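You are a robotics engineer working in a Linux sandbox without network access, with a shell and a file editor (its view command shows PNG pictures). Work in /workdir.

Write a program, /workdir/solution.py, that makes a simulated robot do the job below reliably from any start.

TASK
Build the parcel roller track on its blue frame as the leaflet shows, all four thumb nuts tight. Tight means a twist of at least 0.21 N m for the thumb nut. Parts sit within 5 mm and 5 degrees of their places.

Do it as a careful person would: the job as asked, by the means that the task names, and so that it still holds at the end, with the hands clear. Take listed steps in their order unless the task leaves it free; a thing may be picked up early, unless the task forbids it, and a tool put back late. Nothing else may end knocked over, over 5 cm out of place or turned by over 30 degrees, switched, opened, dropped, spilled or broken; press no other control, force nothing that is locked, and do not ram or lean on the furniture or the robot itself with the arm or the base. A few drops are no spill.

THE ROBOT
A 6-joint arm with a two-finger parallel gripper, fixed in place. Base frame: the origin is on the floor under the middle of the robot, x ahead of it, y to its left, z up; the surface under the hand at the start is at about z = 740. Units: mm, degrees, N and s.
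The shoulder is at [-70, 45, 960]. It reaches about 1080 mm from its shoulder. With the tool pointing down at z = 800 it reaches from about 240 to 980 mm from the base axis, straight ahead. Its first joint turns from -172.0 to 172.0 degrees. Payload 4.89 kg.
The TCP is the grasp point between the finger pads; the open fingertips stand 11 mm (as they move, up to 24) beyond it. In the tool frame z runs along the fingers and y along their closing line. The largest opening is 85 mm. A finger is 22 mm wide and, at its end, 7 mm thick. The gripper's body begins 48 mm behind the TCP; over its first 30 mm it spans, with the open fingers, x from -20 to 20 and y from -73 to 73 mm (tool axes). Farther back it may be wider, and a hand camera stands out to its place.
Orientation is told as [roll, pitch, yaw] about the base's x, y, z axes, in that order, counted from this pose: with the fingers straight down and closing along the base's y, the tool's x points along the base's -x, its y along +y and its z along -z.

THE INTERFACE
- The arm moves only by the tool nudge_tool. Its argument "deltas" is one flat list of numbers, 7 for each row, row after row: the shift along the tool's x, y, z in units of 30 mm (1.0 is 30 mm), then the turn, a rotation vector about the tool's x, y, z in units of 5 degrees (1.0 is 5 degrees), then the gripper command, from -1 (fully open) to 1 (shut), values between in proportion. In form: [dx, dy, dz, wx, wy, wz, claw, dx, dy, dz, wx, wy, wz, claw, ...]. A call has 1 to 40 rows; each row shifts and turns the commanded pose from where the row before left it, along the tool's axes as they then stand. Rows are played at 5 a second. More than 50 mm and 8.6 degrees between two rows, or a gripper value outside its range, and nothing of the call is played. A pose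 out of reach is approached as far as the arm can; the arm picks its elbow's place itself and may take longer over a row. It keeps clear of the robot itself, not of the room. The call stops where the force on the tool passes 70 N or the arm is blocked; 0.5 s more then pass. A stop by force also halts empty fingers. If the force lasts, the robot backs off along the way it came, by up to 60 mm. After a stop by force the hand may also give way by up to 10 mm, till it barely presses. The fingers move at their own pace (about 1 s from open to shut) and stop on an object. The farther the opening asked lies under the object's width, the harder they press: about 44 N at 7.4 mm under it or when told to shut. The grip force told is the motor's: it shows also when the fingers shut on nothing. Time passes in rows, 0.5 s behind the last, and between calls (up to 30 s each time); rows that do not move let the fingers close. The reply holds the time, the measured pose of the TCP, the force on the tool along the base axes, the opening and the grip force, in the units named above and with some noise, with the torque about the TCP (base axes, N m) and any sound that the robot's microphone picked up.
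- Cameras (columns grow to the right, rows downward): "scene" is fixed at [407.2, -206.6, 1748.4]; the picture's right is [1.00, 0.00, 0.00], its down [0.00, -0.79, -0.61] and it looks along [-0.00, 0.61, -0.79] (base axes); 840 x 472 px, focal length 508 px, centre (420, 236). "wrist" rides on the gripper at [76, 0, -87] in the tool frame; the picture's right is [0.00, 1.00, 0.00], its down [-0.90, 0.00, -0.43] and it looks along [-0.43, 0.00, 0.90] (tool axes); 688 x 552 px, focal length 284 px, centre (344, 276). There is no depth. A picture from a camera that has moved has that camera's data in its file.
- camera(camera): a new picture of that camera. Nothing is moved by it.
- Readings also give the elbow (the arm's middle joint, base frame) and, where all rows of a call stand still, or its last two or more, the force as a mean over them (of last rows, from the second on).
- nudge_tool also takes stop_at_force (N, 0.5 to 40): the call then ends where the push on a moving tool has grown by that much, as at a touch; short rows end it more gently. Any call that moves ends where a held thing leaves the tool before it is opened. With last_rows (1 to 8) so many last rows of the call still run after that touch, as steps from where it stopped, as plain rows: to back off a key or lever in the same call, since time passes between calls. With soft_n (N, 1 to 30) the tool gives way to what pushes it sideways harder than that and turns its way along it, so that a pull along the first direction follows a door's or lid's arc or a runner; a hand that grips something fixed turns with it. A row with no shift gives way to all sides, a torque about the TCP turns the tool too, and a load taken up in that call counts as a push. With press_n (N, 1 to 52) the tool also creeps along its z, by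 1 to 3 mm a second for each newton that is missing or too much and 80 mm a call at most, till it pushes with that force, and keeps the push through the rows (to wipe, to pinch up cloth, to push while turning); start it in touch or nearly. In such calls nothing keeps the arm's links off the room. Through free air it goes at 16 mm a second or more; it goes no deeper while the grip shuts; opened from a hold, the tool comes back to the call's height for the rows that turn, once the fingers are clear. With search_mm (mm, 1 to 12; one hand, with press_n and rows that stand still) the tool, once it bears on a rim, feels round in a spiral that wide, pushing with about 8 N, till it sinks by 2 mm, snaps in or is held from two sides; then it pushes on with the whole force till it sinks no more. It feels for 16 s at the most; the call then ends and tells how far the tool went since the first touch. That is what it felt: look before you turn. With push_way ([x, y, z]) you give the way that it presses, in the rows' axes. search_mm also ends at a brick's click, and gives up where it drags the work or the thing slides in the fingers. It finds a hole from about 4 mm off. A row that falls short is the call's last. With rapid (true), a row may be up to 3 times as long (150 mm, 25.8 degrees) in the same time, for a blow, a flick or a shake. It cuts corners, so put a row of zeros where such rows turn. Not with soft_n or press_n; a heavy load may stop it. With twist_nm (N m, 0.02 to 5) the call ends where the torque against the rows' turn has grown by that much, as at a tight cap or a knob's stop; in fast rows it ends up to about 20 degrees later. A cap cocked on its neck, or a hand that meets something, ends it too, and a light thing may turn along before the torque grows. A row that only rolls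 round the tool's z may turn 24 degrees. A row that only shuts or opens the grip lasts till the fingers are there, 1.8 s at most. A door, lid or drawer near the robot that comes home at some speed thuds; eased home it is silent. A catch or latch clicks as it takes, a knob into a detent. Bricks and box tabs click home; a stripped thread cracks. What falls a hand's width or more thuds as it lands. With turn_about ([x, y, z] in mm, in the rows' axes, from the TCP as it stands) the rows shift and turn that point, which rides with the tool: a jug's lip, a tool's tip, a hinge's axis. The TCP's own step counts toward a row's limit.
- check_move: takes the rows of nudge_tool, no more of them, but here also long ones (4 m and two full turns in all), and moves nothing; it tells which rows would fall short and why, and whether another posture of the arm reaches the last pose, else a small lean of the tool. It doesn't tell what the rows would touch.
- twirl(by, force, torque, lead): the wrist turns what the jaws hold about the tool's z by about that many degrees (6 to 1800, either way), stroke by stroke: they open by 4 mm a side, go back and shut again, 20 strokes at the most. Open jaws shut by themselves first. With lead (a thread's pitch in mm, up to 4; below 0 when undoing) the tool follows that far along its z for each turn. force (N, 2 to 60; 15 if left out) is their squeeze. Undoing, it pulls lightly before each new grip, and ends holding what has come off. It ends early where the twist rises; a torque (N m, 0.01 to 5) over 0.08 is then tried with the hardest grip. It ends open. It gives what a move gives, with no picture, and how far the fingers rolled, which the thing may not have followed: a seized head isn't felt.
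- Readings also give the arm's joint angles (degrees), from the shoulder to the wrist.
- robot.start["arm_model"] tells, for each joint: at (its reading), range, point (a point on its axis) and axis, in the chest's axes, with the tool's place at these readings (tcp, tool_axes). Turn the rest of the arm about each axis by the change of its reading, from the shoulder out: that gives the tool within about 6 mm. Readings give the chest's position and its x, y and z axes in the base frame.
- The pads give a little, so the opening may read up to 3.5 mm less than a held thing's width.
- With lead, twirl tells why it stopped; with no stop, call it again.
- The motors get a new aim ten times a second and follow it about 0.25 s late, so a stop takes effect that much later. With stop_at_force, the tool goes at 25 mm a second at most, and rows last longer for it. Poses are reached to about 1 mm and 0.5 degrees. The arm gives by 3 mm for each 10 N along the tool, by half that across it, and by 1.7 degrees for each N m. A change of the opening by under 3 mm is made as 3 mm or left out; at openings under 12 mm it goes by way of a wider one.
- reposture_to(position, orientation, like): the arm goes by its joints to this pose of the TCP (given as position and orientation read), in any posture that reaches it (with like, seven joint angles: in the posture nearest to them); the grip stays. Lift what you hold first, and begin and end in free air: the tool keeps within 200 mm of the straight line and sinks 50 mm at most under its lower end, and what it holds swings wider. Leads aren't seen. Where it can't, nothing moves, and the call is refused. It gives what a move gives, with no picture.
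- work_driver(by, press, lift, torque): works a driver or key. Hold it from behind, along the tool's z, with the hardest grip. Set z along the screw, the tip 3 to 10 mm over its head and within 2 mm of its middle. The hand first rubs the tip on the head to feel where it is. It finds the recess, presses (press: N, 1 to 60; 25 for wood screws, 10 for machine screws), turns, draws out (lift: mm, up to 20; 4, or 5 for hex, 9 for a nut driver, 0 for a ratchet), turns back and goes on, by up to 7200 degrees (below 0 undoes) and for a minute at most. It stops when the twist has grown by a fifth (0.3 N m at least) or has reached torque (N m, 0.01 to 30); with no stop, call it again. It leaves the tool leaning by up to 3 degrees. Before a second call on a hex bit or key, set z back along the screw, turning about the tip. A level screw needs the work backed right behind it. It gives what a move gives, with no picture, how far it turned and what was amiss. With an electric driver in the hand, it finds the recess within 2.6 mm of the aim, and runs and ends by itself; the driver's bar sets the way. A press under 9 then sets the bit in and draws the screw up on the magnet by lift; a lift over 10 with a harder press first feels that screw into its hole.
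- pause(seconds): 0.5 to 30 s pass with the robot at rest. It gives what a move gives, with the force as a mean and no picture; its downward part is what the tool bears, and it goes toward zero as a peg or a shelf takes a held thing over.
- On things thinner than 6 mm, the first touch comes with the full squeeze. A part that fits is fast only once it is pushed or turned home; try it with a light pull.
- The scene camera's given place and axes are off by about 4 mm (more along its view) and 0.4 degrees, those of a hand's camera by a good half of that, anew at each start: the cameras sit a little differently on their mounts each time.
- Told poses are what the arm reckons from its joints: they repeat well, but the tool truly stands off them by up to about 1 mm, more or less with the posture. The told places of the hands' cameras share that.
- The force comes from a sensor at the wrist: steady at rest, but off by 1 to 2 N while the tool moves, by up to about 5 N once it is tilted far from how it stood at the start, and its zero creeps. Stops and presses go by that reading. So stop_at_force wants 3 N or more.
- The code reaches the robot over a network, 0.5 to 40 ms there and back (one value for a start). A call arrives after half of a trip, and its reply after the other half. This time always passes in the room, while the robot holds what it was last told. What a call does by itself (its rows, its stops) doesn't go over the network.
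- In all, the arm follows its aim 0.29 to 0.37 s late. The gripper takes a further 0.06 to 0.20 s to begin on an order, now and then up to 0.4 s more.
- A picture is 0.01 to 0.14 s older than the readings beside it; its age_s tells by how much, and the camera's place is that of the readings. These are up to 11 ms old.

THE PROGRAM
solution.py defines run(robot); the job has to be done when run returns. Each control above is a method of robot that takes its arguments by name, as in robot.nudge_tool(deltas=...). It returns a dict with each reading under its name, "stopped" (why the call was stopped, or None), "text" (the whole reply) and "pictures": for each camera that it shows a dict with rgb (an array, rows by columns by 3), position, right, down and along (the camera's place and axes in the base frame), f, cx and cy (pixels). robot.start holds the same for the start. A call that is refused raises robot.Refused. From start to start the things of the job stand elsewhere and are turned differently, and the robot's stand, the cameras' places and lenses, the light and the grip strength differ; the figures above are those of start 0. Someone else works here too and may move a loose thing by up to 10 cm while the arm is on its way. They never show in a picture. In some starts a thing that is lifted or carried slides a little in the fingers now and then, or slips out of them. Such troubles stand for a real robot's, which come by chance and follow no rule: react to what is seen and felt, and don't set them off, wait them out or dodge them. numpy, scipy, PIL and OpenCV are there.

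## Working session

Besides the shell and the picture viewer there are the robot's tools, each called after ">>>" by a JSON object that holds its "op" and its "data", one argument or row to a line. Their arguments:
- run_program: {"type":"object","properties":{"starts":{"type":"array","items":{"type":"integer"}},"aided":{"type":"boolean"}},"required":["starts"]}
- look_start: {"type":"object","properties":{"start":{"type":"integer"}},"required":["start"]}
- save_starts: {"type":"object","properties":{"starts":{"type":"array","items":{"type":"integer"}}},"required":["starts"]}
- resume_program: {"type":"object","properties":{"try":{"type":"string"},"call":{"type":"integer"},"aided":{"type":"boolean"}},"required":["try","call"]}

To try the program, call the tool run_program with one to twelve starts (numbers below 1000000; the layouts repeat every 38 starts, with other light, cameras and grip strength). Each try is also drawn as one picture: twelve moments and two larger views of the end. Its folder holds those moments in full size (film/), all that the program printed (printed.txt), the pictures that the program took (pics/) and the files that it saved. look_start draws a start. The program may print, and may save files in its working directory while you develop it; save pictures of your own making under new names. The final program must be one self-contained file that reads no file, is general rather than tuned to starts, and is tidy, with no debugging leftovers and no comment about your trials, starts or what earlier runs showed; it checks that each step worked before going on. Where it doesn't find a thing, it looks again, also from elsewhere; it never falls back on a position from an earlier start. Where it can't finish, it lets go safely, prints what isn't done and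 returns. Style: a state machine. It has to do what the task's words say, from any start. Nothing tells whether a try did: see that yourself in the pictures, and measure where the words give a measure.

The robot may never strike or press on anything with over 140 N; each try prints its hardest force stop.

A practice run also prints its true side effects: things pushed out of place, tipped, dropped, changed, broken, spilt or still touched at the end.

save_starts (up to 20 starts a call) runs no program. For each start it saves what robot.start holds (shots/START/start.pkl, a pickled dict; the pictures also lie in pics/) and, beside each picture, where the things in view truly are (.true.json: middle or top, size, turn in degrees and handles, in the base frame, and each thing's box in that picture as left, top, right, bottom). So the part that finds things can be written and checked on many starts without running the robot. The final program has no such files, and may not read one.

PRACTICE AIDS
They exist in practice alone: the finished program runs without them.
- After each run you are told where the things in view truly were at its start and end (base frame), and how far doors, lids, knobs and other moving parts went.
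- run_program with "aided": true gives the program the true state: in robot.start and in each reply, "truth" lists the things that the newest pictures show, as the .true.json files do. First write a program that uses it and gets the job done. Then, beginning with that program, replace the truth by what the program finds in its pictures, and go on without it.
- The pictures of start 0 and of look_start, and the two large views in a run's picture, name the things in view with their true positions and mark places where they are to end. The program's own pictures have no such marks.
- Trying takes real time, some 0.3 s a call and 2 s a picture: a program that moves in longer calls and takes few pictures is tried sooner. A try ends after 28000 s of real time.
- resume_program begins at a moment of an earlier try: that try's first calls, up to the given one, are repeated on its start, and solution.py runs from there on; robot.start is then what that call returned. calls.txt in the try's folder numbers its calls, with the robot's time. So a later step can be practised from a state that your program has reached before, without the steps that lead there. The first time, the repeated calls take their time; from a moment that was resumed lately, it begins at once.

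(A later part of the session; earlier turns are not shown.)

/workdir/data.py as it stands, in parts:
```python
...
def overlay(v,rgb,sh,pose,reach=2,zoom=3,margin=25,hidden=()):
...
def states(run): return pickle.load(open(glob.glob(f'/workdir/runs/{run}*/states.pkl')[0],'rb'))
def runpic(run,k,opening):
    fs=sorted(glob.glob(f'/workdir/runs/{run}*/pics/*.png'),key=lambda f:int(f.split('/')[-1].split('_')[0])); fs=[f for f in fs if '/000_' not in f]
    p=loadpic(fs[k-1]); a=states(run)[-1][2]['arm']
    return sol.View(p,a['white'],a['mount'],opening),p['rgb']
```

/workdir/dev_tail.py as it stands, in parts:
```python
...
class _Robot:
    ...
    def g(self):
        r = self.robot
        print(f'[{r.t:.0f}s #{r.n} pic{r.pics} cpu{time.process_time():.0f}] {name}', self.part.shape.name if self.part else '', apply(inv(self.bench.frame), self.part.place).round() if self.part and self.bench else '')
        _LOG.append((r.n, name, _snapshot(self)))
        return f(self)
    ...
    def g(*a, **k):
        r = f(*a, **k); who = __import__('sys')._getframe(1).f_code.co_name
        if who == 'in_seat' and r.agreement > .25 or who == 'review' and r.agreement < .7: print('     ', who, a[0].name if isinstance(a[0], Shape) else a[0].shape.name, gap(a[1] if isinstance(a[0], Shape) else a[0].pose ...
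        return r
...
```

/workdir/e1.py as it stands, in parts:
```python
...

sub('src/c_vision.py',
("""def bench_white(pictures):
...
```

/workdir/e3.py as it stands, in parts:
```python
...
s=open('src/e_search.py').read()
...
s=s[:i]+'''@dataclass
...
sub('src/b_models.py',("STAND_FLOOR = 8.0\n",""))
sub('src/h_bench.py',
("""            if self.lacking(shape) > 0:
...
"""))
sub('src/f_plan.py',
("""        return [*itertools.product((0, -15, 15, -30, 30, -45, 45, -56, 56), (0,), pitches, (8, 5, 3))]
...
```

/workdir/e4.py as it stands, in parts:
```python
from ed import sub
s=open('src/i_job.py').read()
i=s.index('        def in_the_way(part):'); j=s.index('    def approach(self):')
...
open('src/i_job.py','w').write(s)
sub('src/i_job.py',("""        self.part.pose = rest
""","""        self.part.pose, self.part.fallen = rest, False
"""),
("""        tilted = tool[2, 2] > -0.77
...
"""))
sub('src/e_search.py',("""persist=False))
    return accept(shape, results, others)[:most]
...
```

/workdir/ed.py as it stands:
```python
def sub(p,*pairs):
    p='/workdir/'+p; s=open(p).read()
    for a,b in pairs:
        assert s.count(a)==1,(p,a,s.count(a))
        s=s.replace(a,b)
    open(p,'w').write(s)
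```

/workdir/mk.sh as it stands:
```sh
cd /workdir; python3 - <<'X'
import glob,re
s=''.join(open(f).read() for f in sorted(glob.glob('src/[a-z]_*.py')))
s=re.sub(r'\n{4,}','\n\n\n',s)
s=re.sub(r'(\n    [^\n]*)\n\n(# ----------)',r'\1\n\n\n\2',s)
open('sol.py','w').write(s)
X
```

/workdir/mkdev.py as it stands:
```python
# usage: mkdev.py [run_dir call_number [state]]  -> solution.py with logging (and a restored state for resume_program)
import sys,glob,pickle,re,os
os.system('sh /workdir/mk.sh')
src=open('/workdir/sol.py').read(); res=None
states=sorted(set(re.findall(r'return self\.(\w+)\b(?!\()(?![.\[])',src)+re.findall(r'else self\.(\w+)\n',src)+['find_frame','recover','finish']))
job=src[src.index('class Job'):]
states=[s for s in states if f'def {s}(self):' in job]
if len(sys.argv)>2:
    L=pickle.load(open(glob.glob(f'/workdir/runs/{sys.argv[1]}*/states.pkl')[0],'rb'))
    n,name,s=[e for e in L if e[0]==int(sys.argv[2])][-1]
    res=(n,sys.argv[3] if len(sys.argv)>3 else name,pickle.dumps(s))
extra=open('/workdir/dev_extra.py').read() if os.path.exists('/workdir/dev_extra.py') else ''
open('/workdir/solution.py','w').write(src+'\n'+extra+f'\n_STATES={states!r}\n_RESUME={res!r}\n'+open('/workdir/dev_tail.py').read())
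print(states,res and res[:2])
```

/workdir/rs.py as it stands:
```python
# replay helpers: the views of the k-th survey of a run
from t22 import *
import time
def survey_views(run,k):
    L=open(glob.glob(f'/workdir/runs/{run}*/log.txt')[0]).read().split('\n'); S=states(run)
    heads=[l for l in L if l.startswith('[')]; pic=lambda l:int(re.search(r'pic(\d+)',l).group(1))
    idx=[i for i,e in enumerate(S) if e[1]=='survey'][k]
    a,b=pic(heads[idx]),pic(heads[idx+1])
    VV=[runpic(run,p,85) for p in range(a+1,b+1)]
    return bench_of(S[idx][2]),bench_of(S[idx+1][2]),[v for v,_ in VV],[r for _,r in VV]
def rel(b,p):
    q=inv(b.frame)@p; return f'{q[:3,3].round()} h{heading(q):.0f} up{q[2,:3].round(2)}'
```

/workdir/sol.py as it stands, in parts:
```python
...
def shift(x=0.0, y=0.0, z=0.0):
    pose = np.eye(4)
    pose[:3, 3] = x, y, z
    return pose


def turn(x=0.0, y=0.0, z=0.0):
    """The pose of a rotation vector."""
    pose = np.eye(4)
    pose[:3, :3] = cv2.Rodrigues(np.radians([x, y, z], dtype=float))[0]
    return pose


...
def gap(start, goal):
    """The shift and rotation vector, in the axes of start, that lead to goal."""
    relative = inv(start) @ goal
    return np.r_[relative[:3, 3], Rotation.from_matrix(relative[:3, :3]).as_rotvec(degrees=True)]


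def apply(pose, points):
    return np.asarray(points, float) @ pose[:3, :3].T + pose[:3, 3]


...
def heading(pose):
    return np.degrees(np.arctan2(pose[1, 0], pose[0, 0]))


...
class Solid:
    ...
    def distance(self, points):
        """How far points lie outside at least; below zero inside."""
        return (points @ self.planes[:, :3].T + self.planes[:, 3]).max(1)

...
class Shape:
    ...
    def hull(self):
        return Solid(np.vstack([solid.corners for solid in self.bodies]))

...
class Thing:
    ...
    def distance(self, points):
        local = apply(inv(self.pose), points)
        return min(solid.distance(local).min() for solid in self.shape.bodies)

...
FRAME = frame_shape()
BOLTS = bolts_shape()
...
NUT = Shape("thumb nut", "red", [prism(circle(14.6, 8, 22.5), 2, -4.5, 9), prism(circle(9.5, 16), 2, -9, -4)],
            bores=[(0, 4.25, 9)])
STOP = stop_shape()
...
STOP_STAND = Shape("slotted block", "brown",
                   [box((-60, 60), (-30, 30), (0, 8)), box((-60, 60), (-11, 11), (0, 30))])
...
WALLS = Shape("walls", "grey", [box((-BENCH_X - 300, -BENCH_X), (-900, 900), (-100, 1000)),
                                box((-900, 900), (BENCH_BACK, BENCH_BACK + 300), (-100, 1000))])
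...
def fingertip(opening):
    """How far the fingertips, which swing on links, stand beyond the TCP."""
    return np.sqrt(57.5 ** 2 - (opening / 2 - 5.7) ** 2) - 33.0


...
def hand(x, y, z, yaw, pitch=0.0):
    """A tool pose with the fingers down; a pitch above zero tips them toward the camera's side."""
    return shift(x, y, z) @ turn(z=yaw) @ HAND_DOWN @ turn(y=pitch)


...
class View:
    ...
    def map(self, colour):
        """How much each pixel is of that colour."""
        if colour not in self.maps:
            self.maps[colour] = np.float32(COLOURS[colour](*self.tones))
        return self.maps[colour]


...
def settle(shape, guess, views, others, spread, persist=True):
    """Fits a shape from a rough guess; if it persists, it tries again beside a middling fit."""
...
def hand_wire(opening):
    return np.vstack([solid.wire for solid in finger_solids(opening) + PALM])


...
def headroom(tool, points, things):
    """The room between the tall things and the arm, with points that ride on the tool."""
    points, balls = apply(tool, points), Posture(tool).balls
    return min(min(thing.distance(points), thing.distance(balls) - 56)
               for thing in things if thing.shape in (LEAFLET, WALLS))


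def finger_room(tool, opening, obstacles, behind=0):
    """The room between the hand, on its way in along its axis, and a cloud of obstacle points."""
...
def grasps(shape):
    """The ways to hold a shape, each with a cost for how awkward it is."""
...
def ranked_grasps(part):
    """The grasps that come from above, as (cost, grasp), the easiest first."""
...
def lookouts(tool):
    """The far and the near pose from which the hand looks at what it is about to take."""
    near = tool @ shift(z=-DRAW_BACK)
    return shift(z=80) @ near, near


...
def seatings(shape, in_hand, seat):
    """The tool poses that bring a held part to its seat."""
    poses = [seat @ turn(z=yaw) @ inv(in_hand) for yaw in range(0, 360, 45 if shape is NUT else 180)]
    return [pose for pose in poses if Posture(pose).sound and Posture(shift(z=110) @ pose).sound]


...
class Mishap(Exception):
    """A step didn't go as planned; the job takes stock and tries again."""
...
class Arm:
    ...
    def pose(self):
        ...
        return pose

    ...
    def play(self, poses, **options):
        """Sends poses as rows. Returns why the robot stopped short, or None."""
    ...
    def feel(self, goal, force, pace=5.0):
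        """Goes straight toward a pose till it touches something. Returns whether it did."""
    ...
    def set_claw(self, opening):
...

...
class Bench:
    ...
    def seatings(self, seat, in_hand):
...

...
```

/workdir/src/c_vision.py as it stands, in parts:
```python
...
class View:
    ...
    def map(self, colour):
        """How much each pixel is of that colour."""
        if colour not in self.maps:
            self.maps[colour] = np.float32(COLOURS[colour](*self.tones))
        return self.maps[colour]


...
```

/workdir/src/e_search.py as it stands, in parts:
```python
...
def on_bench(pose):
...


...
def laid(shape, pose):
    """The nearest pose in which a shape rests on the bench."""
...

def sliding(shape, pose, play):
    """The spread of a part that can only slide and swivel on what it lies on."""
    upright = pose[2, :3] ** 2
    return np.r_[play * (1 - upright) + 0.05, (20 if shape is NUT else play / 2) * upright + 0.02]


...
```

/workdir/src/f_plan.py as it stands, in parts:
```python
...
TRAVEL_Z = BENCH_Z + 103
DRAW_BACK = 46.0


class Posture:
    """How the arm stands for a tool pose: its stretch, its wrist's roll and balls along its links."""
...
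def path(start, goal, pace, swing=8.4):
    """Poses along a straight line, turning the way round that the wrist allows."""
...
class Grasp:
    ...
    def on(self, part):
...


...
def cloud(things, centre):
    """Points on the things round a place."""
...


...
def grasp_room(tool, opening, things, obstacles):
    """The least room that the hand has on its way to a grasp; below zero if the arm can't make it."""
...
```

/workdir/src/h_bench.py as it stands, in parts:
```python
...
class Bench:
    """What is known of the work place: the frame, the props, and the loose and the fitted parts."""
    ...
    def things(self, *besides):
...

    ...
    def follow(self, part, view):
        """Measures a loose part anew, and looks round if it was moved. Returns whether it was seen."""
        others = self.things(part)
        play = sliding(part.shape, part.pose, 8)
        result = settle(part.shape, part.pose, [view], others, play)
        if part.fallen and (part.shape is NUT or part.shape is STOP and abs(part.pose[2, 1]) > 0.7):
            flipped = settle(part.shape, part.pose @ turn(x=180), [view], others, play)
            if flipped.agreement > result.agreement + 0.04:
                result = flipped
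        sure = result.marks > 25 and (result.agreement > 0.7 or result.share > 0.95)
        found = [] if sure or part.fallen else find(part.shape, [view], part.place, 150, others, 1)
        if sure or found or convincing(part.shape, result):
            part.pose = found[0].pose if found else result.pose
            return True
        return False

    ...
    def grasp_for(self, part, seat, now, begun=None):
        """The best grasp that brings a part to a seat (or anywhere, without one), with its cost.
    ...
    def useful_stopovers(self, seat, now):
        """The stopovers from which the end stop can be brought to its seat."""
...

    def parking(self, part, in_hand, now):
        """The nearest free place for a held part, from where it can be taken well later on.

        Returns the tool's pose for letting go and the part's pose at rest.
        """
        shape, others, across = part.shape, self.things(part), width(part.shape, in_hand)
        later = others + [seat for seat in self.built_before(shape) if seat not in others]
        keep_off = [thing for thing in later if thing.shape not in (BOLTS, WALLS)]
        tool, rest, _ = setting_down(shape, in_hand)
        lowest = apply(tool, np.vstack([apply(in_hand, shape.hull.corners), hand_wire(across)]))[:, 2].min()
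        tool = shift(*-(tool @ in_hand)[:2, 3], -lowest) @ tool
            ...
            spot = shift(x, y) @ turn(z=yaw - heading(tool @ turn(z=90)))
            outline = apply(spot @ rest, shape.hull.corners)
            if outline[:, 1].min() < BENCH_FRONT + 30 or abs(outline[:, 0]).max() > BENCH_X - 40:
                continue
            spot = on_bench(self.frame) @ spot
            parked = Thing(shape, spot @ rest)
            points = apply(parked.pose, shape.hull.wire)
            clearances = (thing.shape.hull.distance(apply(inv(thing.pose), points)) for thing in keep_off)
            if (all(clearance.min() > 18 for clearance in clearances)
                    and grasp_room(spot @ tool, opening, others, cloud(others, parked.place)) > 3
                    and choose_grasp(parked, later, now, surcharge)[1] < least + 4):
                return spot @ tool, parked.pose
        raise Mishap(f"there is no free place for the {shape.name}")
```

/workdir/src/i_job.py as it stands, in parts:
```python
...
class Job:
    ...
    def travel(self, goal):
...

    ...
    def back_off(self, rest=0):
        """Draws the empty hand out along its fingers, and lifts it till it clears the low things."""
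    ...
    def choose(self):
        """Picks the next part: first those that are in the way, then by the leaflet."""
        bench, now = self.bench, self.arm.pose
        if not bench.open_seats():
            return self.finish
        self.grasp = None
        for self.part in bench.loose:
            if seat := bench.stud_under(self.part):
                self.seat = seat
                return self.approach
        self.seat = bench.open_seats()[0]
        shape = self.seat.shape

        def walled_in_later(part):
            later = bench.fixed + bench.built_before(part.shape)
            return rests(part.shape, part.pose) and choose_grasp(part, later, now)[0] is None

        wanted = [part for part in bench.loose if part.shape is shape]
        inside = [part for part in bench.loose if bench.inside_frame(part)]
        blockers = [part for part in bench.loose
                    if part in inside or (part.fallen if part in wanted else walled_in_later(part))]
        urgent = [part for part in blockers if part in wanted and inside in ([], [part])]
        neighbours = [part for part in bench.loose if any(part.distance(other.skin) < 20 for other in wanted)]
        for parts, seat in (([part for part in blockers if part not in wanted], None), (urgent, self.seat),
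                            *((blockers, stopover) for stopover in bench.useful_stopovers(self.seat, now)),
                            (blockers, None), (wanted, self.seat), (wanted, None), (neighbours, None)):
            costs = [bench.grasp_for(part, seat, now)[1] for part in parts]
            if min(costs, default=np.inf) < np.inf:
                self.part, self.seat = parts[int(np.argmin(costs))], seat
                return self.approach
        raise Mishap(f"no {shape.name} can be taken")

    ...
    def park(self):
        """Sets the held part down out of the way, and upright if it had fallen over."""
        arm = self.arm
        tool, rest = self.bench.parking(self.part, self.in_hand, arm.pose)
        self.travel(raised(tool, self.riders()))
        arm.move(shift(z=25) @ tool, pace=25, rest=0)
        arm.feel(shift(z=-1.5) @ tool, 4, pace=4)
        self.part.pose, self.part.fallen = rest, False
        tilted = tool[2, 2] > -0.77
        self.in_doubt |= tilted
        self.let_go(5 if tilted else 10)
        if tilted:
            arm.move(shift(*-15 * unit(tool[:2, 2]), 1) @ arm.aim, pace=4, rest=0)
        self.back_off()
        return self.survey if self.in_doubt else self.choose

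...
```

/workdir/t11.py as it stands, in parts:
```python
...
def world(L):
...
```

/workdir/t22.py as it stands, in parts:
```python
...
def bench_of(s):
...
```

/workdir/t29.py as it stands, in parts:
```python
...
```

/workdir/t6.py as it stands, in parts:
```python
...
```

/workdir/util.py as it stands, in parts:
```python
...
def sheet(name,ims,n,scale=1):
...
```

```bash
cd /workdir; python3 - <<'E'
from ed import sub
sub('src/c_vision.py',('''        """How much each pixel is of that colour."""
        if colour not in self.maps:
            self.maps[colour]''','''        """How much each pixel is of that colour. Only the last three maps are kept."""
        if colour not in self.maps:
            self.maps = dict(list(self.maps.items())[-2:])
            self.maps[colour]'''))
E
sh mk.sh; python3 t29.py; for s in 191 193 196 197 201; do echo == $s; grep -v "^ \|^\[" runs/036_start$s/log.txt | cut -c1-100; grep -B4 -A4 "^approach:\|^lift:\|^carry:" runs/036_start$s/log.txt | grep "^\[\|fallen\|follow" | cut -c1-120; done
```

```text
base (80, 80)
views (165, 165)
leaflet (165, 165) 0.0 0
cradle (247, 286) 3.2 0
end stop (275, 296) 4.3 0
thumb nut (281, 296) 4.8 0
guide bar (287, 296) 9.8 0
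steel roller (288, 296) 15.0 0
brake roller (288, 296) 18.4 0
['[362. 112.  51.] h73 up[-0. -0.  1.]', '[ 378. -121.   10.] h56 up[-0. -0.  1.]', '[82.  3.  9.] h31 up[-0. -0.  1.]']
review (288, 296) 19.3 14
plan (291, 296) 22.1
== 191
lift: the arm stopped on its way: stopped in row 8: the held thing left the tool; the commanded pose
The track is built and its four thumb nuts are tight.
END sim 1296s real 1609s cpu 131 calls 392 pics 122
[317s #169 pic59 cpu98] lift steel roller [-353.  261.   14.]
[319s #170 pic59 cpu98] recover steel roller [-353.  261.   14.]
[322s #172 pic59 cpu98] survey steel roller [-353.  261.   14.]
      fallen steel roller [-357.  253.   14.] 161 up [0. 0. 1.] agree 0.92
== 193
carry: the arm stopped on its way: stopped in row 7: the held thing left the tool; the commanded pos
approach: the guide bar isn't where it was
The track is built and its four thumb nuts are tight.
END sim 1251s real 1538s cpu 132 calls 391 pics 126
[177s #98 pic35 cpu78] carry steel roller [-367.  -30.   58.]
[179s #99 pic35 cpu78] recover steel roller [-367.  -30.   58.]
[180s #100 pic35 cpu78] survey steel roller [-367.  -30.   58.]
      fallen steel roller [-325.  -27.   32.] -176 up [-0.2  -0.01  0.98] agree 0.95
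[379s #222 pic76 cpu108] choose guide bar [-0. 89. 96.]
[379s #222 pic76 cpu108] approach guide bar [215. -29.  10.]
      follow guide bar True [-0.15 -0.8  -0.03  0.    0.01 -0.04] agree 0.88/312
      follow guide bar False [-0.  0. -0.  0.  0.  0.] agree 0.00/218
[385s #226 pic78 cpu109] recover guide bar [216. -29.  10.]
[387s #227 pic78 cpu109] survey guide bar [216. -29.  10.]
[418s #249 pic89 cpu116] choose guide bar [216. -29.  10.]
== 196
approach: the guide bar isn't where it was
The track is built and its four thumb nuts are tight.
END sim 1204s real 1529s cpu 100 calls 362 pics 114
[344s #193 pic64 cpu87] choose guide bar [ 0. 89. 96.]
[344s #193 pic64 cpu87] approach guide bar [290. -10.  11.]
      follow guide bar True [ 0.04 -0.49 -0.04  0.    0.01 -0.02] agree 0.82/312
      follow guide bar False [ 0.  0.  0.  0.  0. -0.] agree 0.00/227
[350s #197 pic66 cpu87] recover guide bar [290. -10.  11.]
[351s #198 pic66 cpu87] survey guide bar [290. -10.  11.]
[384s #220 pic77 cpu93] choose guide bar [290. -10.  11.]
== 197
lift: the arm stopped on its way: stopped in row 8: the held thing left the tool; the commanded pose
The track is built and its four thumb nuts are tight.
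END sim 1362s real 1646s cpu 141 calls 433 pics 131
[85s #35 pic16 cpu76] lift thumb nut [112. -47.   9.]
[88s #36 pic16 cpu76] recover thumb nut [112. -47.   9.]
[91s #38 pic16 cpu76] survey thumb nut [112. -47.   9.]
      fallen thumb nut [108. -27.  14.] 25 up [ 1. -0. -0.] agree 0.93
== 201
carry: the arm stopped on its way: stopped in row 4: the held thing left the tool; the commanded pos
lift: the arm stopped on its way: stopped in row 8: the held thing left the tool; the commanded pose
carry: the arm stopped on its way: stopped in row 5: the held thing left the tool; the commanded pos
The track is built and its four thumb nuts are tight.
END sim 1383s real 1632s cpu 144 calls 480 pics 149
[195s #110 pic35 cpu76] carry steel roller [-346. -118.   58.]
[196s #111 pic35 cpu76] recover steel roller [-346. -118.   58.]
[198s #112 pic35 cpu76] survey steel roller [-346. -118.   58.]
      fallen steel roller [-346. -117.   23.] 174 up [0. 0. 1.] agree 0.90
[293s #162 pic54 cpu101] lift steel roller [-341.  -70.   23.]
[295s #163 pic54 cpu101] recover steel roller [-341.  -70.   23.]
[297s #165 pic54 cpu101] survey steel roller [-341.  -70.   23.]
[330s #187 pic65 cpu102] choose steel roller [-341.  -70.   23.]
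[330s #187 pic65 cpu104] approach steel roller [-335.  -22.   23.]
[349s #198 pic68 cpu105] carry steel roller [-335.  -22.   58.]
[350s #199 pic68 cpu105] recover steel roller [-335.  -22.   58.]
[352s #200 pic68 cpu105] survey steel roller [-335.  -22.   58.]
      fallen steel roller [-336.  -22.   23.] 174 up [0. 0. 1.] agree 0.92
```

```bash
cd /workdir; for f in runs/*/log.txt; do grep -H -B2 "left the tool" $f | grep -v DROP | tr '\n' ' ' | grep -o "runs/[0-9a-z_]*/log.txt.\[[^]]*\] \(lift\|carry\|park\|set_in\)[a-z ]*\|row [0-9]*: the held\|rows=[0-9]*" | tr '\n' ' ' | sed 's/runs\///g; s/\/log.txt.//g; s/ pic[0-9]* cpu[0-9]*//g' | grep "row " | grep -v "^02[0-9]\|^03[2-5]" | cut -c1-260; done; ls runs | cut -c1-3 | uniq -c | tr '\n' ' '
```

```text
rows=9 013_start5[113s #68] carry brake roller  rows=5 row 5: the held row 5: the held 
016_start103[87s #51] park thumb nut  rows=4 row 4: the held row 4: the held 016_start103[203s #123] lift steel roller  rows=5 row 5: the held row 5: the held 016_start103[810s #563] lift guide bar  rows=5 row 5: the held row 5: the held 016_start103[1155s #83
016_start77[339s #230] lift thumb nut  rows=5 row 5: the held row 5: the held 
017_start115[124s #69] lift brake roller  rows=8 row 6: the held row 6: the held 
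017_start126[182s #110] carry steel roller  rows=16 row 8: the held row 8: the held 017_start126[299s #185] carry steel roller  rows=16 row 7: the held row 7: the held 017_start126[471s #300] carry guide bar  rows=22 row 15: the held row 15: the held 
017_start138[253s #155] lift steel roller  rows=8 row 7: the held row 7: the held 
017_start147[209s #127] lift steel roller  rows=8 row 8: the held row 8: the held 017_start147[409s #263] carry guide bar  rows=16 row 4: the held row 4: the held 
019_start6[105s #58] carry brake roller  019_start6[334s #213] carry guide bar  019_start6[427s #265] lift guide bar  rows=8 row 7: the held row 7: the held 019_start6[477s #301] carry guide bar  019_start6[570s #356] carry thumb nut  019_start6[696s #435] car
031_start159[1074s #375] carry thumb nut  rows=21 row 5: the held row 5: the held 
031_start176[268s #158] carry steel roller  rows=28 row 13: the held row 13: the held 
036_start191[317s #169] lift steel roller  rows=8 row 8: the held row 8: the held 
036_start193[177s #98] carry steel roller  rows=16 row 7: the held row 7: the held 
036_start197[85s #35] lift thumb nut  rows=8 row 8: the held row 8: the held 
036_start201[195s #110] carry steel roller  rows=15 row 4: the held row 4: the held 036_start201[293s #162] lift steel roller  rows=8 row 8: the held row 8: the held 036_start201[349s #198] carry steel roller  rows=14 row 5: the held row 5: the held 
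      1 003       1 004       1 005       2 006      10 007       1 008       1 009       1 010       1 011       1 012       3 013       1 014       1 015       8 016       8 017       6 018       4 019       1 020       1 021       1 022       1 023       2 024       1 025       1 026       1 027       1 028       1 029       1 030      10 031       1 032       1 033       1 034       6 035      12 036 
```

```bash
cd /workdir; python3 - <<'E'
from ed import sub
sub('src/h_bench.py',('''    def parking(self, part, in_hand, now):
        """The nearest free place for a held part, from where it can be taken well later on.
''','''    def dragging(self, part, now):
        """How the fingertips draw a flat end stop to a free place: the tool's first and last pose."""
        flat, others = laid(STOP, part.pose), self.things(part)
        tools = [hand(*flat[:3, 3], heading(flat) + yaw) @ shift(z=-4 - fingertip(DRAG_OPENING))
                 for yaw in (0, 180)]
        tools = [tool for tool in tools if grasp_room(tool, DRAG_OPENING, others, cloud(others, part.place)) > 0]
        if not tools:
            raise Mishap("the fingers have no room on the end stop")
        first = min(tools, key=lambda tool: abs(Posture(tool).roll))
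        in_hand = inv(first) @ flat

        def clearance(tool):
            points = apply(tool @ in_hand, STOP.hull.wire)
            return min(thing.distance(points) for thing in others)

        def passable(last):
            return all(clearance(tool) > least for tool in path(first, last, 15, 15))

        least = min(clearance(first), 3) - 1
        return first, self.parking(part, in_hand, first, passable)[0]

    def parking(self, part, in_hand, now, passable=lambda tool: True):
        """The nearest free place for a held part, from where it can be taken well later on.
'''),('''            if (all(clearance.min() > 18 for clearance in clearances)
''','''            if (all(clearance.min() > 18 for clearance in clearances) and passable(spot @ tool)
'''),("def dragging(self, part, now):","def dragging(self, part):"))
sub('src/f_plan.py',("DRAW_BACK = 46.0\n","DRAW_BACK = 46.0\nDRAG_OPENING = 45\n"))
sub('src/i_job.py',('''                return self.approach
        raise Mishap(f"no {shape.name} can be taken")
''','''                return self.approach
        for self.part in wanted:
            if lies_flat(self.part):
                return self.drag
        raise Mishap(f"no {shape.name} can be taken")

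    def drag(self):
        """Draws an end stop that lies where it can't be gripped to a place where it can."""
        arm = self.arm
        first, last = self.bench.dragging(self.part)
        arm.set_claw(DRAG_OPENING)
        self.travel(shift(z=45) @ first)
        if not arm.feel(shift(z=-4) @ first, 5):
            raise Mishap("the fingertips don't find the end stop")
        arm.play(path(first, last, 6, 4), press_n=10)
        arm.aim = arm.pose
        self.back_off()
        return self.survey
'''))
sub('src/h_bench.py',("(part.shape is NUT or part.shape is STOP and abs(part.pose[2, 1]) > 0.7)","(part.shape is NUT or lies_flat(part))"))
sub('src/e_search.py',('''def sliding(shape, pose, play):''','''def lies_flat(part):
    return part.shape is STOP and abs(part.pose[2, 1]) > 0.7


def sliding(shape, pose, play):'''))
E
sh mk.sh; cat > t30.py <<'E'
# feasibility of dragging where no grasp is found
from t11 import *
def one(L):
    F,fixed,loose=world(L); b=Bench(F); b.props=[t for t in fixed if t.shape not in (FRAME,BOLTS,WALLS)]; b.fitted=b.seats[:-1]
    st=[p for p in loose if p.shape is STOP][0]; now=F@hand(0,0,200,90); rng=np.random.default_rng(L)
    if not any(t.shape is STOP_STAND for t in b.props): b.props.append(Thing(STOP_STAND,on_bench(st.pose)))
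    use=b.useful_stopovers(b.seats[-1],now); res=''; note=''
    for k in range(10):
        for _ in range(100):
            f=rng.random(); c=f*st.place+(1-f)*b.seats[-1].place+rng.normal(size=3)*45
            p=Thing(STOP,shift(*c[:2],744)@turn(z=rng.random()*360)@turn(x=90*rng.choice((-1,1))),True)
            if all(t.distance(p.skin)>1 for t in b.things() if t.shape is not WALLS): break
        b.loose=[p]
        r='Y' if any(b.grasp_for(p,s,now)[0] for s in use) else 'g' if b.grasp_for(p,None,now)[0] else '-'
        if r=='-':
            t=time.time()
            try: a,z=b.dragging(p); r='d'; note+=f' ({norm(gap(a,z)[:3]):.0f},{gap(a,z)[5]:.0f},{time.time()-t:.0f}s)'
            except Mishap as e: note+=f' {e} {apply(inv(F),p.place)[:2].round()}'
        res+=r
    return f'{L}{note} {res}'
if __name__=='__main__':
    from multiprocessing import Pool
    R=Pool(2).map(one,range(38)); print(' | '.join(r for r in R if 'YYYYYYYYYY' not in r)); s=''.join(r.split()[-1] for r in R); print({c:s.count(c) for c in 'Ygd-'})
E
time python3 t30.py
```

```text
2 (21,0,0s) the fingers have no room on the end stop [91. -0.] gggdggggg- | 3 the fingers have no room on the end stop [138.  -5.] (26,-20,0s) Y-YYYYYdYY | 5 (33,0,0s) the fingers have no room on the end stop [91.  3.] YYdYYYY-YY | 6 the fingers have no room on the end stop [325.  44.] (34,-0,0s) YY-YYYYYdY | 7 (23,-0,0s) YYYYYYgYdY | 8 the fingers have no room on the end stop [ 93. -16.] YYYYY-YYYY | 9 the fingers have no room on the end stop [88.  3.] YYYYYYYYY- | 10 the fingers have no room on the end stop [188. -87.] the fingers have no room on the end stop [74. -5.] YYY-Y-YYYY | 11 the fingers have no room on the end stop [66. 11.] Y-YYYYYYYY | 13 the fingers have no room on the end stop [ 68. -11.] YYYY-YYYYY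 | 14 the fingers have no room on the end stop [ 81. -20.] (42,-0,0s) YY-YYYdYYY | 19 the fingers have no room on the end stop [94. -7.] (257,16,1s) the fingers have no room on the end stop [ 97. -25.] (305,-0,2s) -YYYYYd-Yd | 21 the fingers have no room on the end stop [76. 11.] the fingers have no room on the end stop [150.  47.] YY-g-YYYYg | 23 (74,-16,0s) YYYYYYYdYY | 25 the fingers have no room on the end stop [74. -8.] YYYYY-YYYY | 26 (44,-0,1s) the fingers have no room on the end stop [96. 14.] YdYYYYYYY- | 28 the fingers have no room on the end stop [52.  3.] YY-YYYYYYY | 29 (26,-0,0s) YYYYYdYYYY
{'Y': 340, 'g': 11, 'd': 11, '-': 18}
real	0m35.475s
user	1m4.236s
sys	0m1.661s
```

```bash
cd /workdir; python3 - <<'E'
from ed import sub
sub('src/i_job.py',('''        self.part.pose, self.part.fallen = rest, False
''','''        self.part.pose = rest
        self.part.fallen = lies_flat(self.part)
'''))
E
sh mk.sh; cat > t31.py <<'E'
from t11 import *
for L in range(38):
    F,fixed,loose=world(L); b=Bench(F); b.props=[t for t in fixed if t.shape not in (FRAME,BOLTS,WALLS)]; b.fitted=b.seats[:-1]
    now=F@hand(0,0,200,90); use=b.useful_stopovers(b.seats[-1],now)
    wide=[g for g in grasps(STOP) if g.width==85]
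    n=[sum(bool(b.seatings(s,inv(g.tool))) for g in wide) for s in use]
    if min(n,default=0)<6 or len(use)<2: print(L,F[:2,3].round(),round(heading(F)),[b.stopovers.index(u) for u in use],n,len(wide))
E
python3 t31.py
```

```text
2 [490. 172.] -90 [] [] 20
7 [ 316. -434.] -138 [0] [16] 20
21 [ 328. -506.] -135 [0] [16] 20
23 [370. 616.] -45 [1] [16] 20
27 [ 622. -356.] -132 [1] [16] 20
```

```bash
cd /workdir; cat > t31.py <<'E'
from t11 import *
for L in (2,7):
    F,fixed,loose=world(L); b=Bench(F); b.props=[t for t in fixed if t.shape not in (FRAME,BOLTS,WALLS)]; b.fitted=b.seats[:-1]
    now=F@hand(0,0,200,90)
    for k,s in enumerate(b.stopovers):
        th=b.things(); ob=cloud(th,s.place)
        for c,g in ranked_grasps(s):
            if g.opening!=30: continue
            t=g.on(s); P=Posture(t); se=[b.seats[-1].pose@turn(z=y)@g.tool for y in (0,180)]
            if min(-x[2,2] for x in se)<0.3: continue
            f=lambda P:f'[{int(P.sound)} r{P.radius:.0f} sp{P.span:.0f} roll{P.roll:.0f} sw{P.swing:.0f} z{P.balls[1:,2].min()-740:.0f}]'
            print(L,k,f'tilt{np.degrees(np.arccos(-t[2,2])):.0f} room {grasp_room(t,30,th,ob):.1f}',f(P),f(Posture(lookouts(t)[0])),'seat',[f(Posture(x)) for x in se],len(b.seatings(b.seats[-1],inv(g.tool))))
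E
python3 t31.py
```

```text
2 0 tilt38 room -inf [0 r610 sp533 roll170 sw-13 z292] [0 r638 sp599 roll170 sw-12 z409] seat ['[1 r660 sp592 roll-7 sw-12 z235]', '[0 r200 sp92 roll150 sw-43 z166]'] 1
2 0 tilt38 room 12.0 [1 r610 sp533 roll-10 sw-13 z292] [1 r638 sp599 roll-10 sw-12 z409] seat ['[0 r200 sp92 roll-30 sw-43 z166]', '[0 r660 sp592 roll173 sw-12 z235]'] 0
2 0 tilt48 room -inf [0 r647 sp576 roll172 sw-12 z258] [0 r682 sp640 roll172 sw-12 z368] seat ['[1 r626 sp549 roll-9 sw-13 z272]', '[0 r234 sp112 roll152 sw-35 z213]'] 1
2 0 tilt48 room 12.0 [1 r647 sp576 roll-8 sw-12 z258] [1 r682 sp640 roll-8 sw-12 z368] seat ['[0 r234 sp112 roll-28 sw-35 z213]', '[0 r626 sp549 roll171 sw-13 z272]'] 0
2 1 tilt38 room -inf [0 r250 sp129 roll-27 sw-33 z238] [0 r222 sp164 roll-31 sw-38 z356] seat ['[1 r660 sp592 roll-7 sw-12 z235]', '[0 r200 sp92 roll150 sw-43 z166]'] 1
2 1 tilt38 room -inf [0 r250 sp129 roll153 sw-33 z238] [0 r222 sp164 roll149 sw-38 z356] seat ['[0 r200 sp92 roll-30 sw-43 z166]', '[0 r660 sp592 roll173 sw-12 z235]'] 0
2 1 tilt48 room -inf [0 r213 sp93 roll-29 sw-40 z193] [0 r178 sp97 roll-38 sw-49 z310] seat ['[1 r626 sp549 roll-9 sw-13 z272]', '[0 r234 sp112 roll152 sw-35 z213]'] 1
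2 1 tilt48 room -inf [0 r213 sp93 roll151 sw-40 z193] [0 r178 sp97 roll142 sw-49 z310] seat ['[0 r234 sp112 roll-28 sw-35 z213]', '[0 r626 sp549 roll171 sw-13 z272]'] 0
7 0 tilt38 room 12.0 [1 r728 sp644 roll153 sw-81 z292] [1 r754 sp703 roll154 sw-80 z409] seat ['[1 r775 sp701 roll-20 sw-79 z235]', '[0 r381 sp269 roll125 sw-115 z190]'] 1
7 0 tilt38 room 12.0 [1 r728 sp644 roll-27 sw-81 z292] [1 r754 sp703 roll-26 sw-80 z409] seat ['[0 r381 sp269 roll-55 sw-115 z190]', '[1 r775 sp701 roll160 sw-79 z235]'] 1
7 0 tilt48 room 12.0 [1 r762 sp686 roll158 sw-79 z258] [1 r794 sp744 roll159 sw-78 z368] seat ['[1 r742 sp660 roll-25 sw-80 z272]', '[0 r405 sp291 roll126 sw-110 z233]'] 1
7 0 tilt48 room 12.0 [1 r762 sp686 roll-22 sw-79 z258] [1 r794 sp744 roll-21 sw-78 z368] seat ['[0 r405 sp291 roll-54 sw-110 z233]', '[1 r742 sp660 roll155 sw-80 z272]'] 1
7 1 tilt38 room -inf [0 r417 sp304 roll-54 sw-108 z256] [0 r396 sp319 roll-58 sw-112 z375] seat ['[1 r775 sp701 roll-20 sw-79 z235]', '[0 r381 sp269 roll125 sw-115 z190]'] 1
7 1 tilt38 room -inf [0 r417 sp304 roll126 sw-108 z256] [0 r396 sp319 roll122 sw-112 z375] seat ['[0 r381 sp269 roll-55 sw-115 z190]', '[1 r775 sp701 roll160 sw-79 z235]'] 1
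7 1 tilt48 room -inf [0 r390 sp276 roll-55 sw-113 z215] [0 r366 sp272 roll-62 sw-118 z333] seat ['[1 r742 sp660 roll-25 sw-80 z272]', '[0 r405 sp291 roll126 sw-110 z233]'] 1
7 1 tilt48 room -inf [0 r390 sp276 roll125 sw-113 z215] [0 r366 sp272 roll118 sw-118 z333] seat ['[0 r405 sp291 roll-54 sw-110 z233]', '[1 r742 sp660 roll155 sw-80 z272]'] 1
```

```bash
cd /workdir; python3 - <<'E'
from ed import sub
sub('src/i_job.py',('''        for parts, seat in (([part for part in blockers if part not in wanted], None), (urgent, self.seat),
                            *((blockers, stopover) for stopover in bench.useful_stopovers(self.seat, now)),
''','''        flat, stopovers = list(filter(lies_flat, wanted)), bench.useful_stopovers(self.seat, now)
        if flat and not stopovers:
            return self.finish
        for parts, seat in (([part for part in blockers if part not in wanted], None), (urgent, self.seat),
                            *((blockers, stopover) for stopover in stopovers),
'''),('''        for self.part in wanted:
            if lies_flat(self.part):
                return self.drag
''','''        if flat:
            self.part = flat[0]
            return self.drag
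'''))
sub('src/h_bench.py',('''        tools = [tool for tool in tools if grasp_room(tool, DRAG_OPENING, others, cloud(others, part.place)) > 0]
''','''        obstacles = cloud(others, part.place)
        tools = [tool for tool in tools if grasp_room(tool, DRAG_OPENING, others, obstacles) > 0]
'''))
E
python3 mkdev.py 035_start19 447
```

```text
['approach', 'calibrate', 'carry', 'check', 'choose', 'drag', 'find_frame', 'finish', 'lift', 'park', 'recover', 'set_in', 'start_thread', 'survey', 'take', 'tighten'] (447, 'survey')
```

>>> {"op": "resume_program", "data": {
  "try": "035_start19",
  "call": 447
}}

```text
start 19: the program ran to its end; ended at 951 s after 157 calls; force stops 0; side effects: none; picture: runs/037_start19/film.png
truly, at the start (base frame, mm): steel roller middle [778.0, -241.0, 763.0], turned -52.0 degrees; steel roller middle [630.0, -54.0, 763.0], turned -52.0 degrees; steel roller middle [689.0, -129.0, 763.0], turned -52.0 degrees; brake roller middle [749.0, -204.0, 763.0], turned -52.0 degrees; steel roller middle [659.0, -91.0, 763.0], turned -52.0 degrees; steel roller middle [719.0, -166.0, 763.0], turned -52.0 degrees; brake roller middle [600.0, -17.0, 763.0], turned -52.0 degrees; guide bar middle [218.0, -488.0, 750.0], turned 125.0 degrees; guide bar middle [284.0, -721.0, 750.0], turned -133.0 degrees; end stop middle [128.0, -566.0, 790.0], turned -127.0 degrees; thumb nut middle [12.0, -501.0, 749.0], turned -3.0 degrees; thumb nut middle [24.0, -601.0, 749.0], turned 69.0 degrees; thumb nut middle [452.0, -481.0, 749.0], turned 105.0 degrees; thumb nut middle [132.0, -747.0, 749.0], turned -161.0 degrees; roller cradle middle [689.0, -129.0, 754.0], turned -52.0 degrees
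truly, at the end (base frame, mm): steel roller middle [334.0, -429.0, 775.0], turned -135.0 degrees; steel roller middle [498.0, -267.0, 775.0], turned -135.0 degrees; steel roller middle [432.0, -332.0, 775.0], turned -135.0 degrees; brake roller middle [302.0, -461.0, 775.0], turned -135.0 degrees; steel roller middle [465.0, -300.0, 775.0], turned -135.0 degrees; steel roller middle [367.0, -396.0, 775.0], turned -135.0 degrees; brake roller middle [400.0, -364.0, 775.0], turned -135.0 degrees; guide bar middle [337.0, -303.0, 795.0], turned -135.0 degrees; guide bar middle [462.0, -427.0, 795.0], turned -135.0 degrees; end stop middle [93.0, -505.0, 744.0], turned 64.0 degrees; thumb nut middle [256.0, -383.0, 821.0], turned -7.0 degrees; thumb nut middle [380.0, -508.0, 821.0], turned 82.0 degrees; thumb nut middle [419.0, -221.0, 821.0], turned 38.0 degrees; thumb nut middle [543.0, -345.0, 821.0], turned -97.0 degrees; leaflet middle [621.0, -602.0, 873.0], turned -135.0 degrees; roller cradle middle [689.0, -129.0, 754.0], turned -52.0 degrees
drag: the fingers have no room on the end stop
drag: the fingers have no room on the end stop
drag: the fingers have no room on the end stop
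drag: the fingers have no room on the end stop
drag: the fingers have no room on the end stop
drag: the fingers have no room on the end stop
drag: the fingers have no room on the end stop
Not fitted: end stop
END sim 951s real 151s cpu 6 calls 604 pics 78
```

```bash
cd /workdir; cat > t32.py <<'E'
from rs import *
S=states('037_start19'); s=[e for e in S if e[1]=='drag'][0][2]; b=bench_of(s); p=b.loose[0]
print(rel(b,p.pose),[(t.shape.name,rel(b,t.pose)) for t in b.props])
flat=laid(STOP,p.pose); o=b.things(p); ob=cloud(o,p.place)
for yaw in (0,180):
    t=hand(*flat[:3,3],heading(flat)+yaw)@shift(z=-4-fingertip(45))
    for x in (t,*lookouts(t)): print({k:v for k,v in vars(Posture(x)).items() if k!='balls'},headroom(x,hand_wire(45),o))
    print(finger_room(t,45,ob,60),grasp_room(t,45,o,ob))
E
python3 t32.py
```

```text
[ 317. -117.    4.] h-88 up[0. 1. 0.] [('leaflet', '[ 11. 231.   0.] h0 up[-0. -0.  1.]'), ('cradle', '[-380.  -35.    0.] h-97 up[ 0. -0.  1.]'), ('slotted block', '[335. -50.   0.] h-82 up[ 0. -0.  1.]')]
{'radius': np.float64(506.18346941138304), 'swing': np.float64(-101.74080726872612), 'span': np.float64(391.5914100264619), 'roll': np.float64(121.41666962110965), 'sound': np.True_} 265.21863575298556
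{'radius': np.float64(506.18346941138304), 'swing': np.float64(-101.74080726872612), 'span': np.float64(426.99129290995916), 'roll': np.float64(121.41666962110965), 'sound': np.True_} 321.7384557529856
{'radius': np.float64(506.18346941138304), 'swing': np.float64(-101.74080726872612), 'span': np.float64(400.30364017674884), 'roll': np.float64(121.41666962110965), 'sound': np.True_} 285.8528557529856
-3.366922430752197 -3.366922430752197
{'radius': np.float64(506.18346941138304), 'swing': np.float64(-101.74080726872612), 'span': np.float64(391.5914100264619), 'roll': np.float64(-58.5833303788904), 'sound': np.True_} 304.13862887361955
{'radius': np.float64(506.18346941138304), 'swing': np.float64(-101.74080726872612), 'span': np.float64(426.99129290995916), 'roll': np.float64(-58.5833303788904), 'sound': np.True_} 360.6584488736196
{'radius': np.float64(506.18346941138304), 'swing': np.float64(-101.74080726872612), 'span': np.float64(400.30364017674884), 'roll': np.float64(-58.5833303788904), 'sound': np.True_} 324.7728488736196
-3.366922430752197 -3.366922430752197
```

View /workdir/runs/037_start19/film.png

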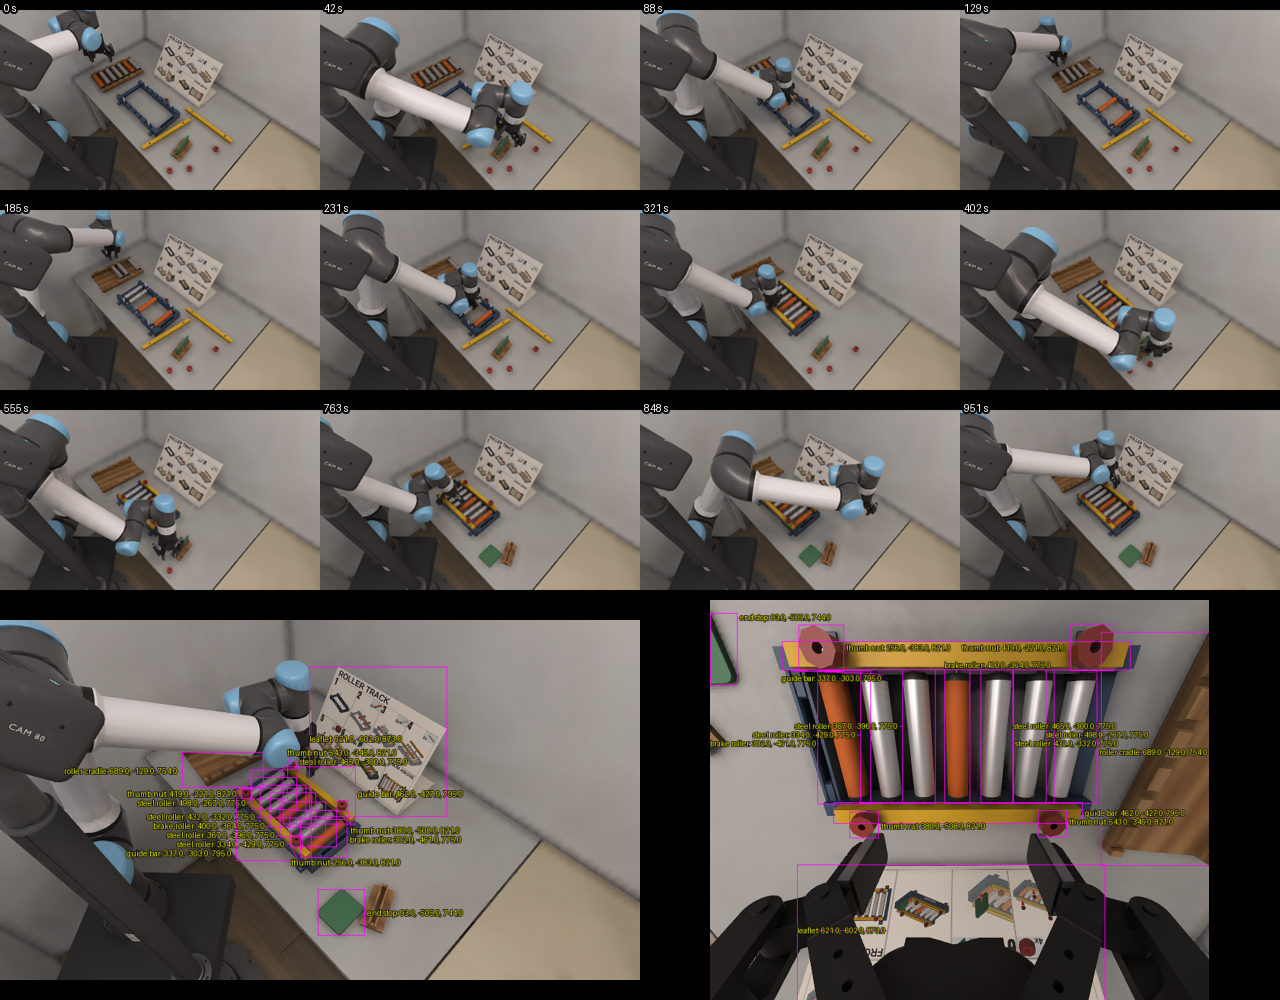

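```bash
cd /workdir; grep -n "def overlay" -A22 data.py | head -50; grep -n "def runpic" -A12 data.py; head -12 runs/037_start19/log.txt | cut -c1-150; ls runs/037_start19/pics | head -30 | tr '\n' ' '
```

```text
22:def overlay(v,rgb,sh,pose,reach=2,zoom=3,margin=25,hidden=()):
23-    rows=sol.match(v,sh,pose,reach,hidden); px=v.project(sol.apply(pose,rows[:,:3]))
24-    if not len(px): return np.zeros((10,10,3),np.uint8)
25-    x0,y0=np.maximum(px.min(0)-margin,0).astype(int); x1,y1=(px.max(0)+margin).astype(int)
26-    im=cv2.resize(rgb[y0:y1,x0:x1],None,fx=zoom,fy=zoom,interpolation=cv2.INTER_CUBIC)
27-    for p,r in zip(px,rows):
28-        a=(p-(x0,y0)+.5)*zoom-.5; ok=r[7] and abs((p-r[5:7])@r[3:5])<1
29-        cv2.circle(im,tuple(np.int32(a*8)),9,(0,255,0) if ok else (255,0,0) if not r[7] else (255,255,0),-1,cv2.LINE_AA,3)
30-    return im
31-def pad(ims,w,h):
32-    out=[]
33-    for i in ims:
34-        f=min(1,w/i.shape[1],h/i.shape[0])
35-        if f<1: i=cv2.resize(i,None,fx=f*.999,fy=f*.999,interpolation=cv2.INTER_AREA)
36-        o=np.zeros((h,w,3),np.uint8); o[:i.shape[0],:i.shape[1]]=i; out.append(o)
37-    return out
38-def states(run): return pickle.load(open(glob.glob(f'/workdir/runs/{run}*/states.pkl')[0],'rb'))
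39-def runpic(run,k,opening):
40-    fs=sorted(glob.glob(f'/workdir/runs/{run}*/pics/*.png'),key=lambda f:int(f.split('/')[-1].split('_')[0])); fs=[f for f in fs if '/000_' not in f]
41-    p=loadpic(fs[k-1]); a=states(run)[-1][2]['arm']
42-    return sol.View(p,a['white'],a['mount'],opening),p['rgb']
39:def runpic(run,k,opening):
40-    fs=sorted(glob.glob(f'/workdir/runs/{run}*/pics/*.png'),key=lambda f:int(f.split('/')[-1].split('_')[0])); fs=[f for f in fs if '/000_' not in f]
41-    p=loadpic(fs[k-1]); a=states(run)[-1][2]['arm']
42-    return sol.View(p,a['white'],a['mount'],opening),p['rgb']
[0s #448 pic0 cpu1] survey end stop [ 317. -118.    4.]
[752s #470 pic11 cpu1] choose end stop [ 317. -117.    4.]
[752s #470 pic11 cpu2] drag end stop [ 317. -117.    4.]
drag: the fingers have no room on the end stop
[752s #470 pic11 cpu2] recover end stop [ 317. -117.    4.]
[752s #470 pic11 cpu2] survey end stop [ 317. -117.    4.]
[785s #492 pic22 cpu2] choose end stop [ 317. -118.    4.]
[785s #492 pic22 cpu2] drag end stop [ 317. -118.    4.]
drag: the fingers have no room on the end stop
[785s #492 pic22 cpu2] recover end stop [ 317. -118.    4.]
[785s #492 pic22 cpu2] survey end stop [ 317. -118.    4.]
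[818s #514 pic33 cpu3] choose end stop [ 317. -117.    4.]
494_wrist.json 494_wrist.png 495_wrist.json 495_wrist.png 498_wrist.json 498_wrist.png 500_wrist.json 500_wrist.png 502_wrist.json 502_wrist.png 504_wrist.json 504_wrist.png 506_wrist.json 506_wrist.png 508_wrist.json 508_wrist.png 510_wrist.json 510_wrist.png 512_wrist.json 512_wrist.png 514_wrist.json 514_wrist.png 516_wrist.json 516_wrist.png 518_wrist.json 518_wrist.png 520_wrist.json 520_wrist.png 522_wrist.json 522_wrist.png 
```

```bash
cd /workdir; cat >> t32.py <<'E'
st=[t for t in b.props if t.shape is STOP_STAND][0]; ims=[]
V=[runpic('037_start19',k,85) for k in range(2,13)]
for v,rgb in V[-2:]+V[1:2]:
    ims.append(overlay(v,rgb,STOP_STAND,st.pose,zoom=2,margin=60))
vs=[v for v,_ in V]
for sc,g in [(0,st.pose)]:
    r=settle(STOP_STAND,g,vs,[p],(15,15,.1,0,0,8)); print(rel(b,r.pose),r.agreement,r.marks)
sheet('s.png',pad(ims,500,500),3)
E
python3 t32.py | tail -1
```

```text
[337. -55.   0.] h-76 up[ 0. -0.  1.] 0.12605042016806722 357
```

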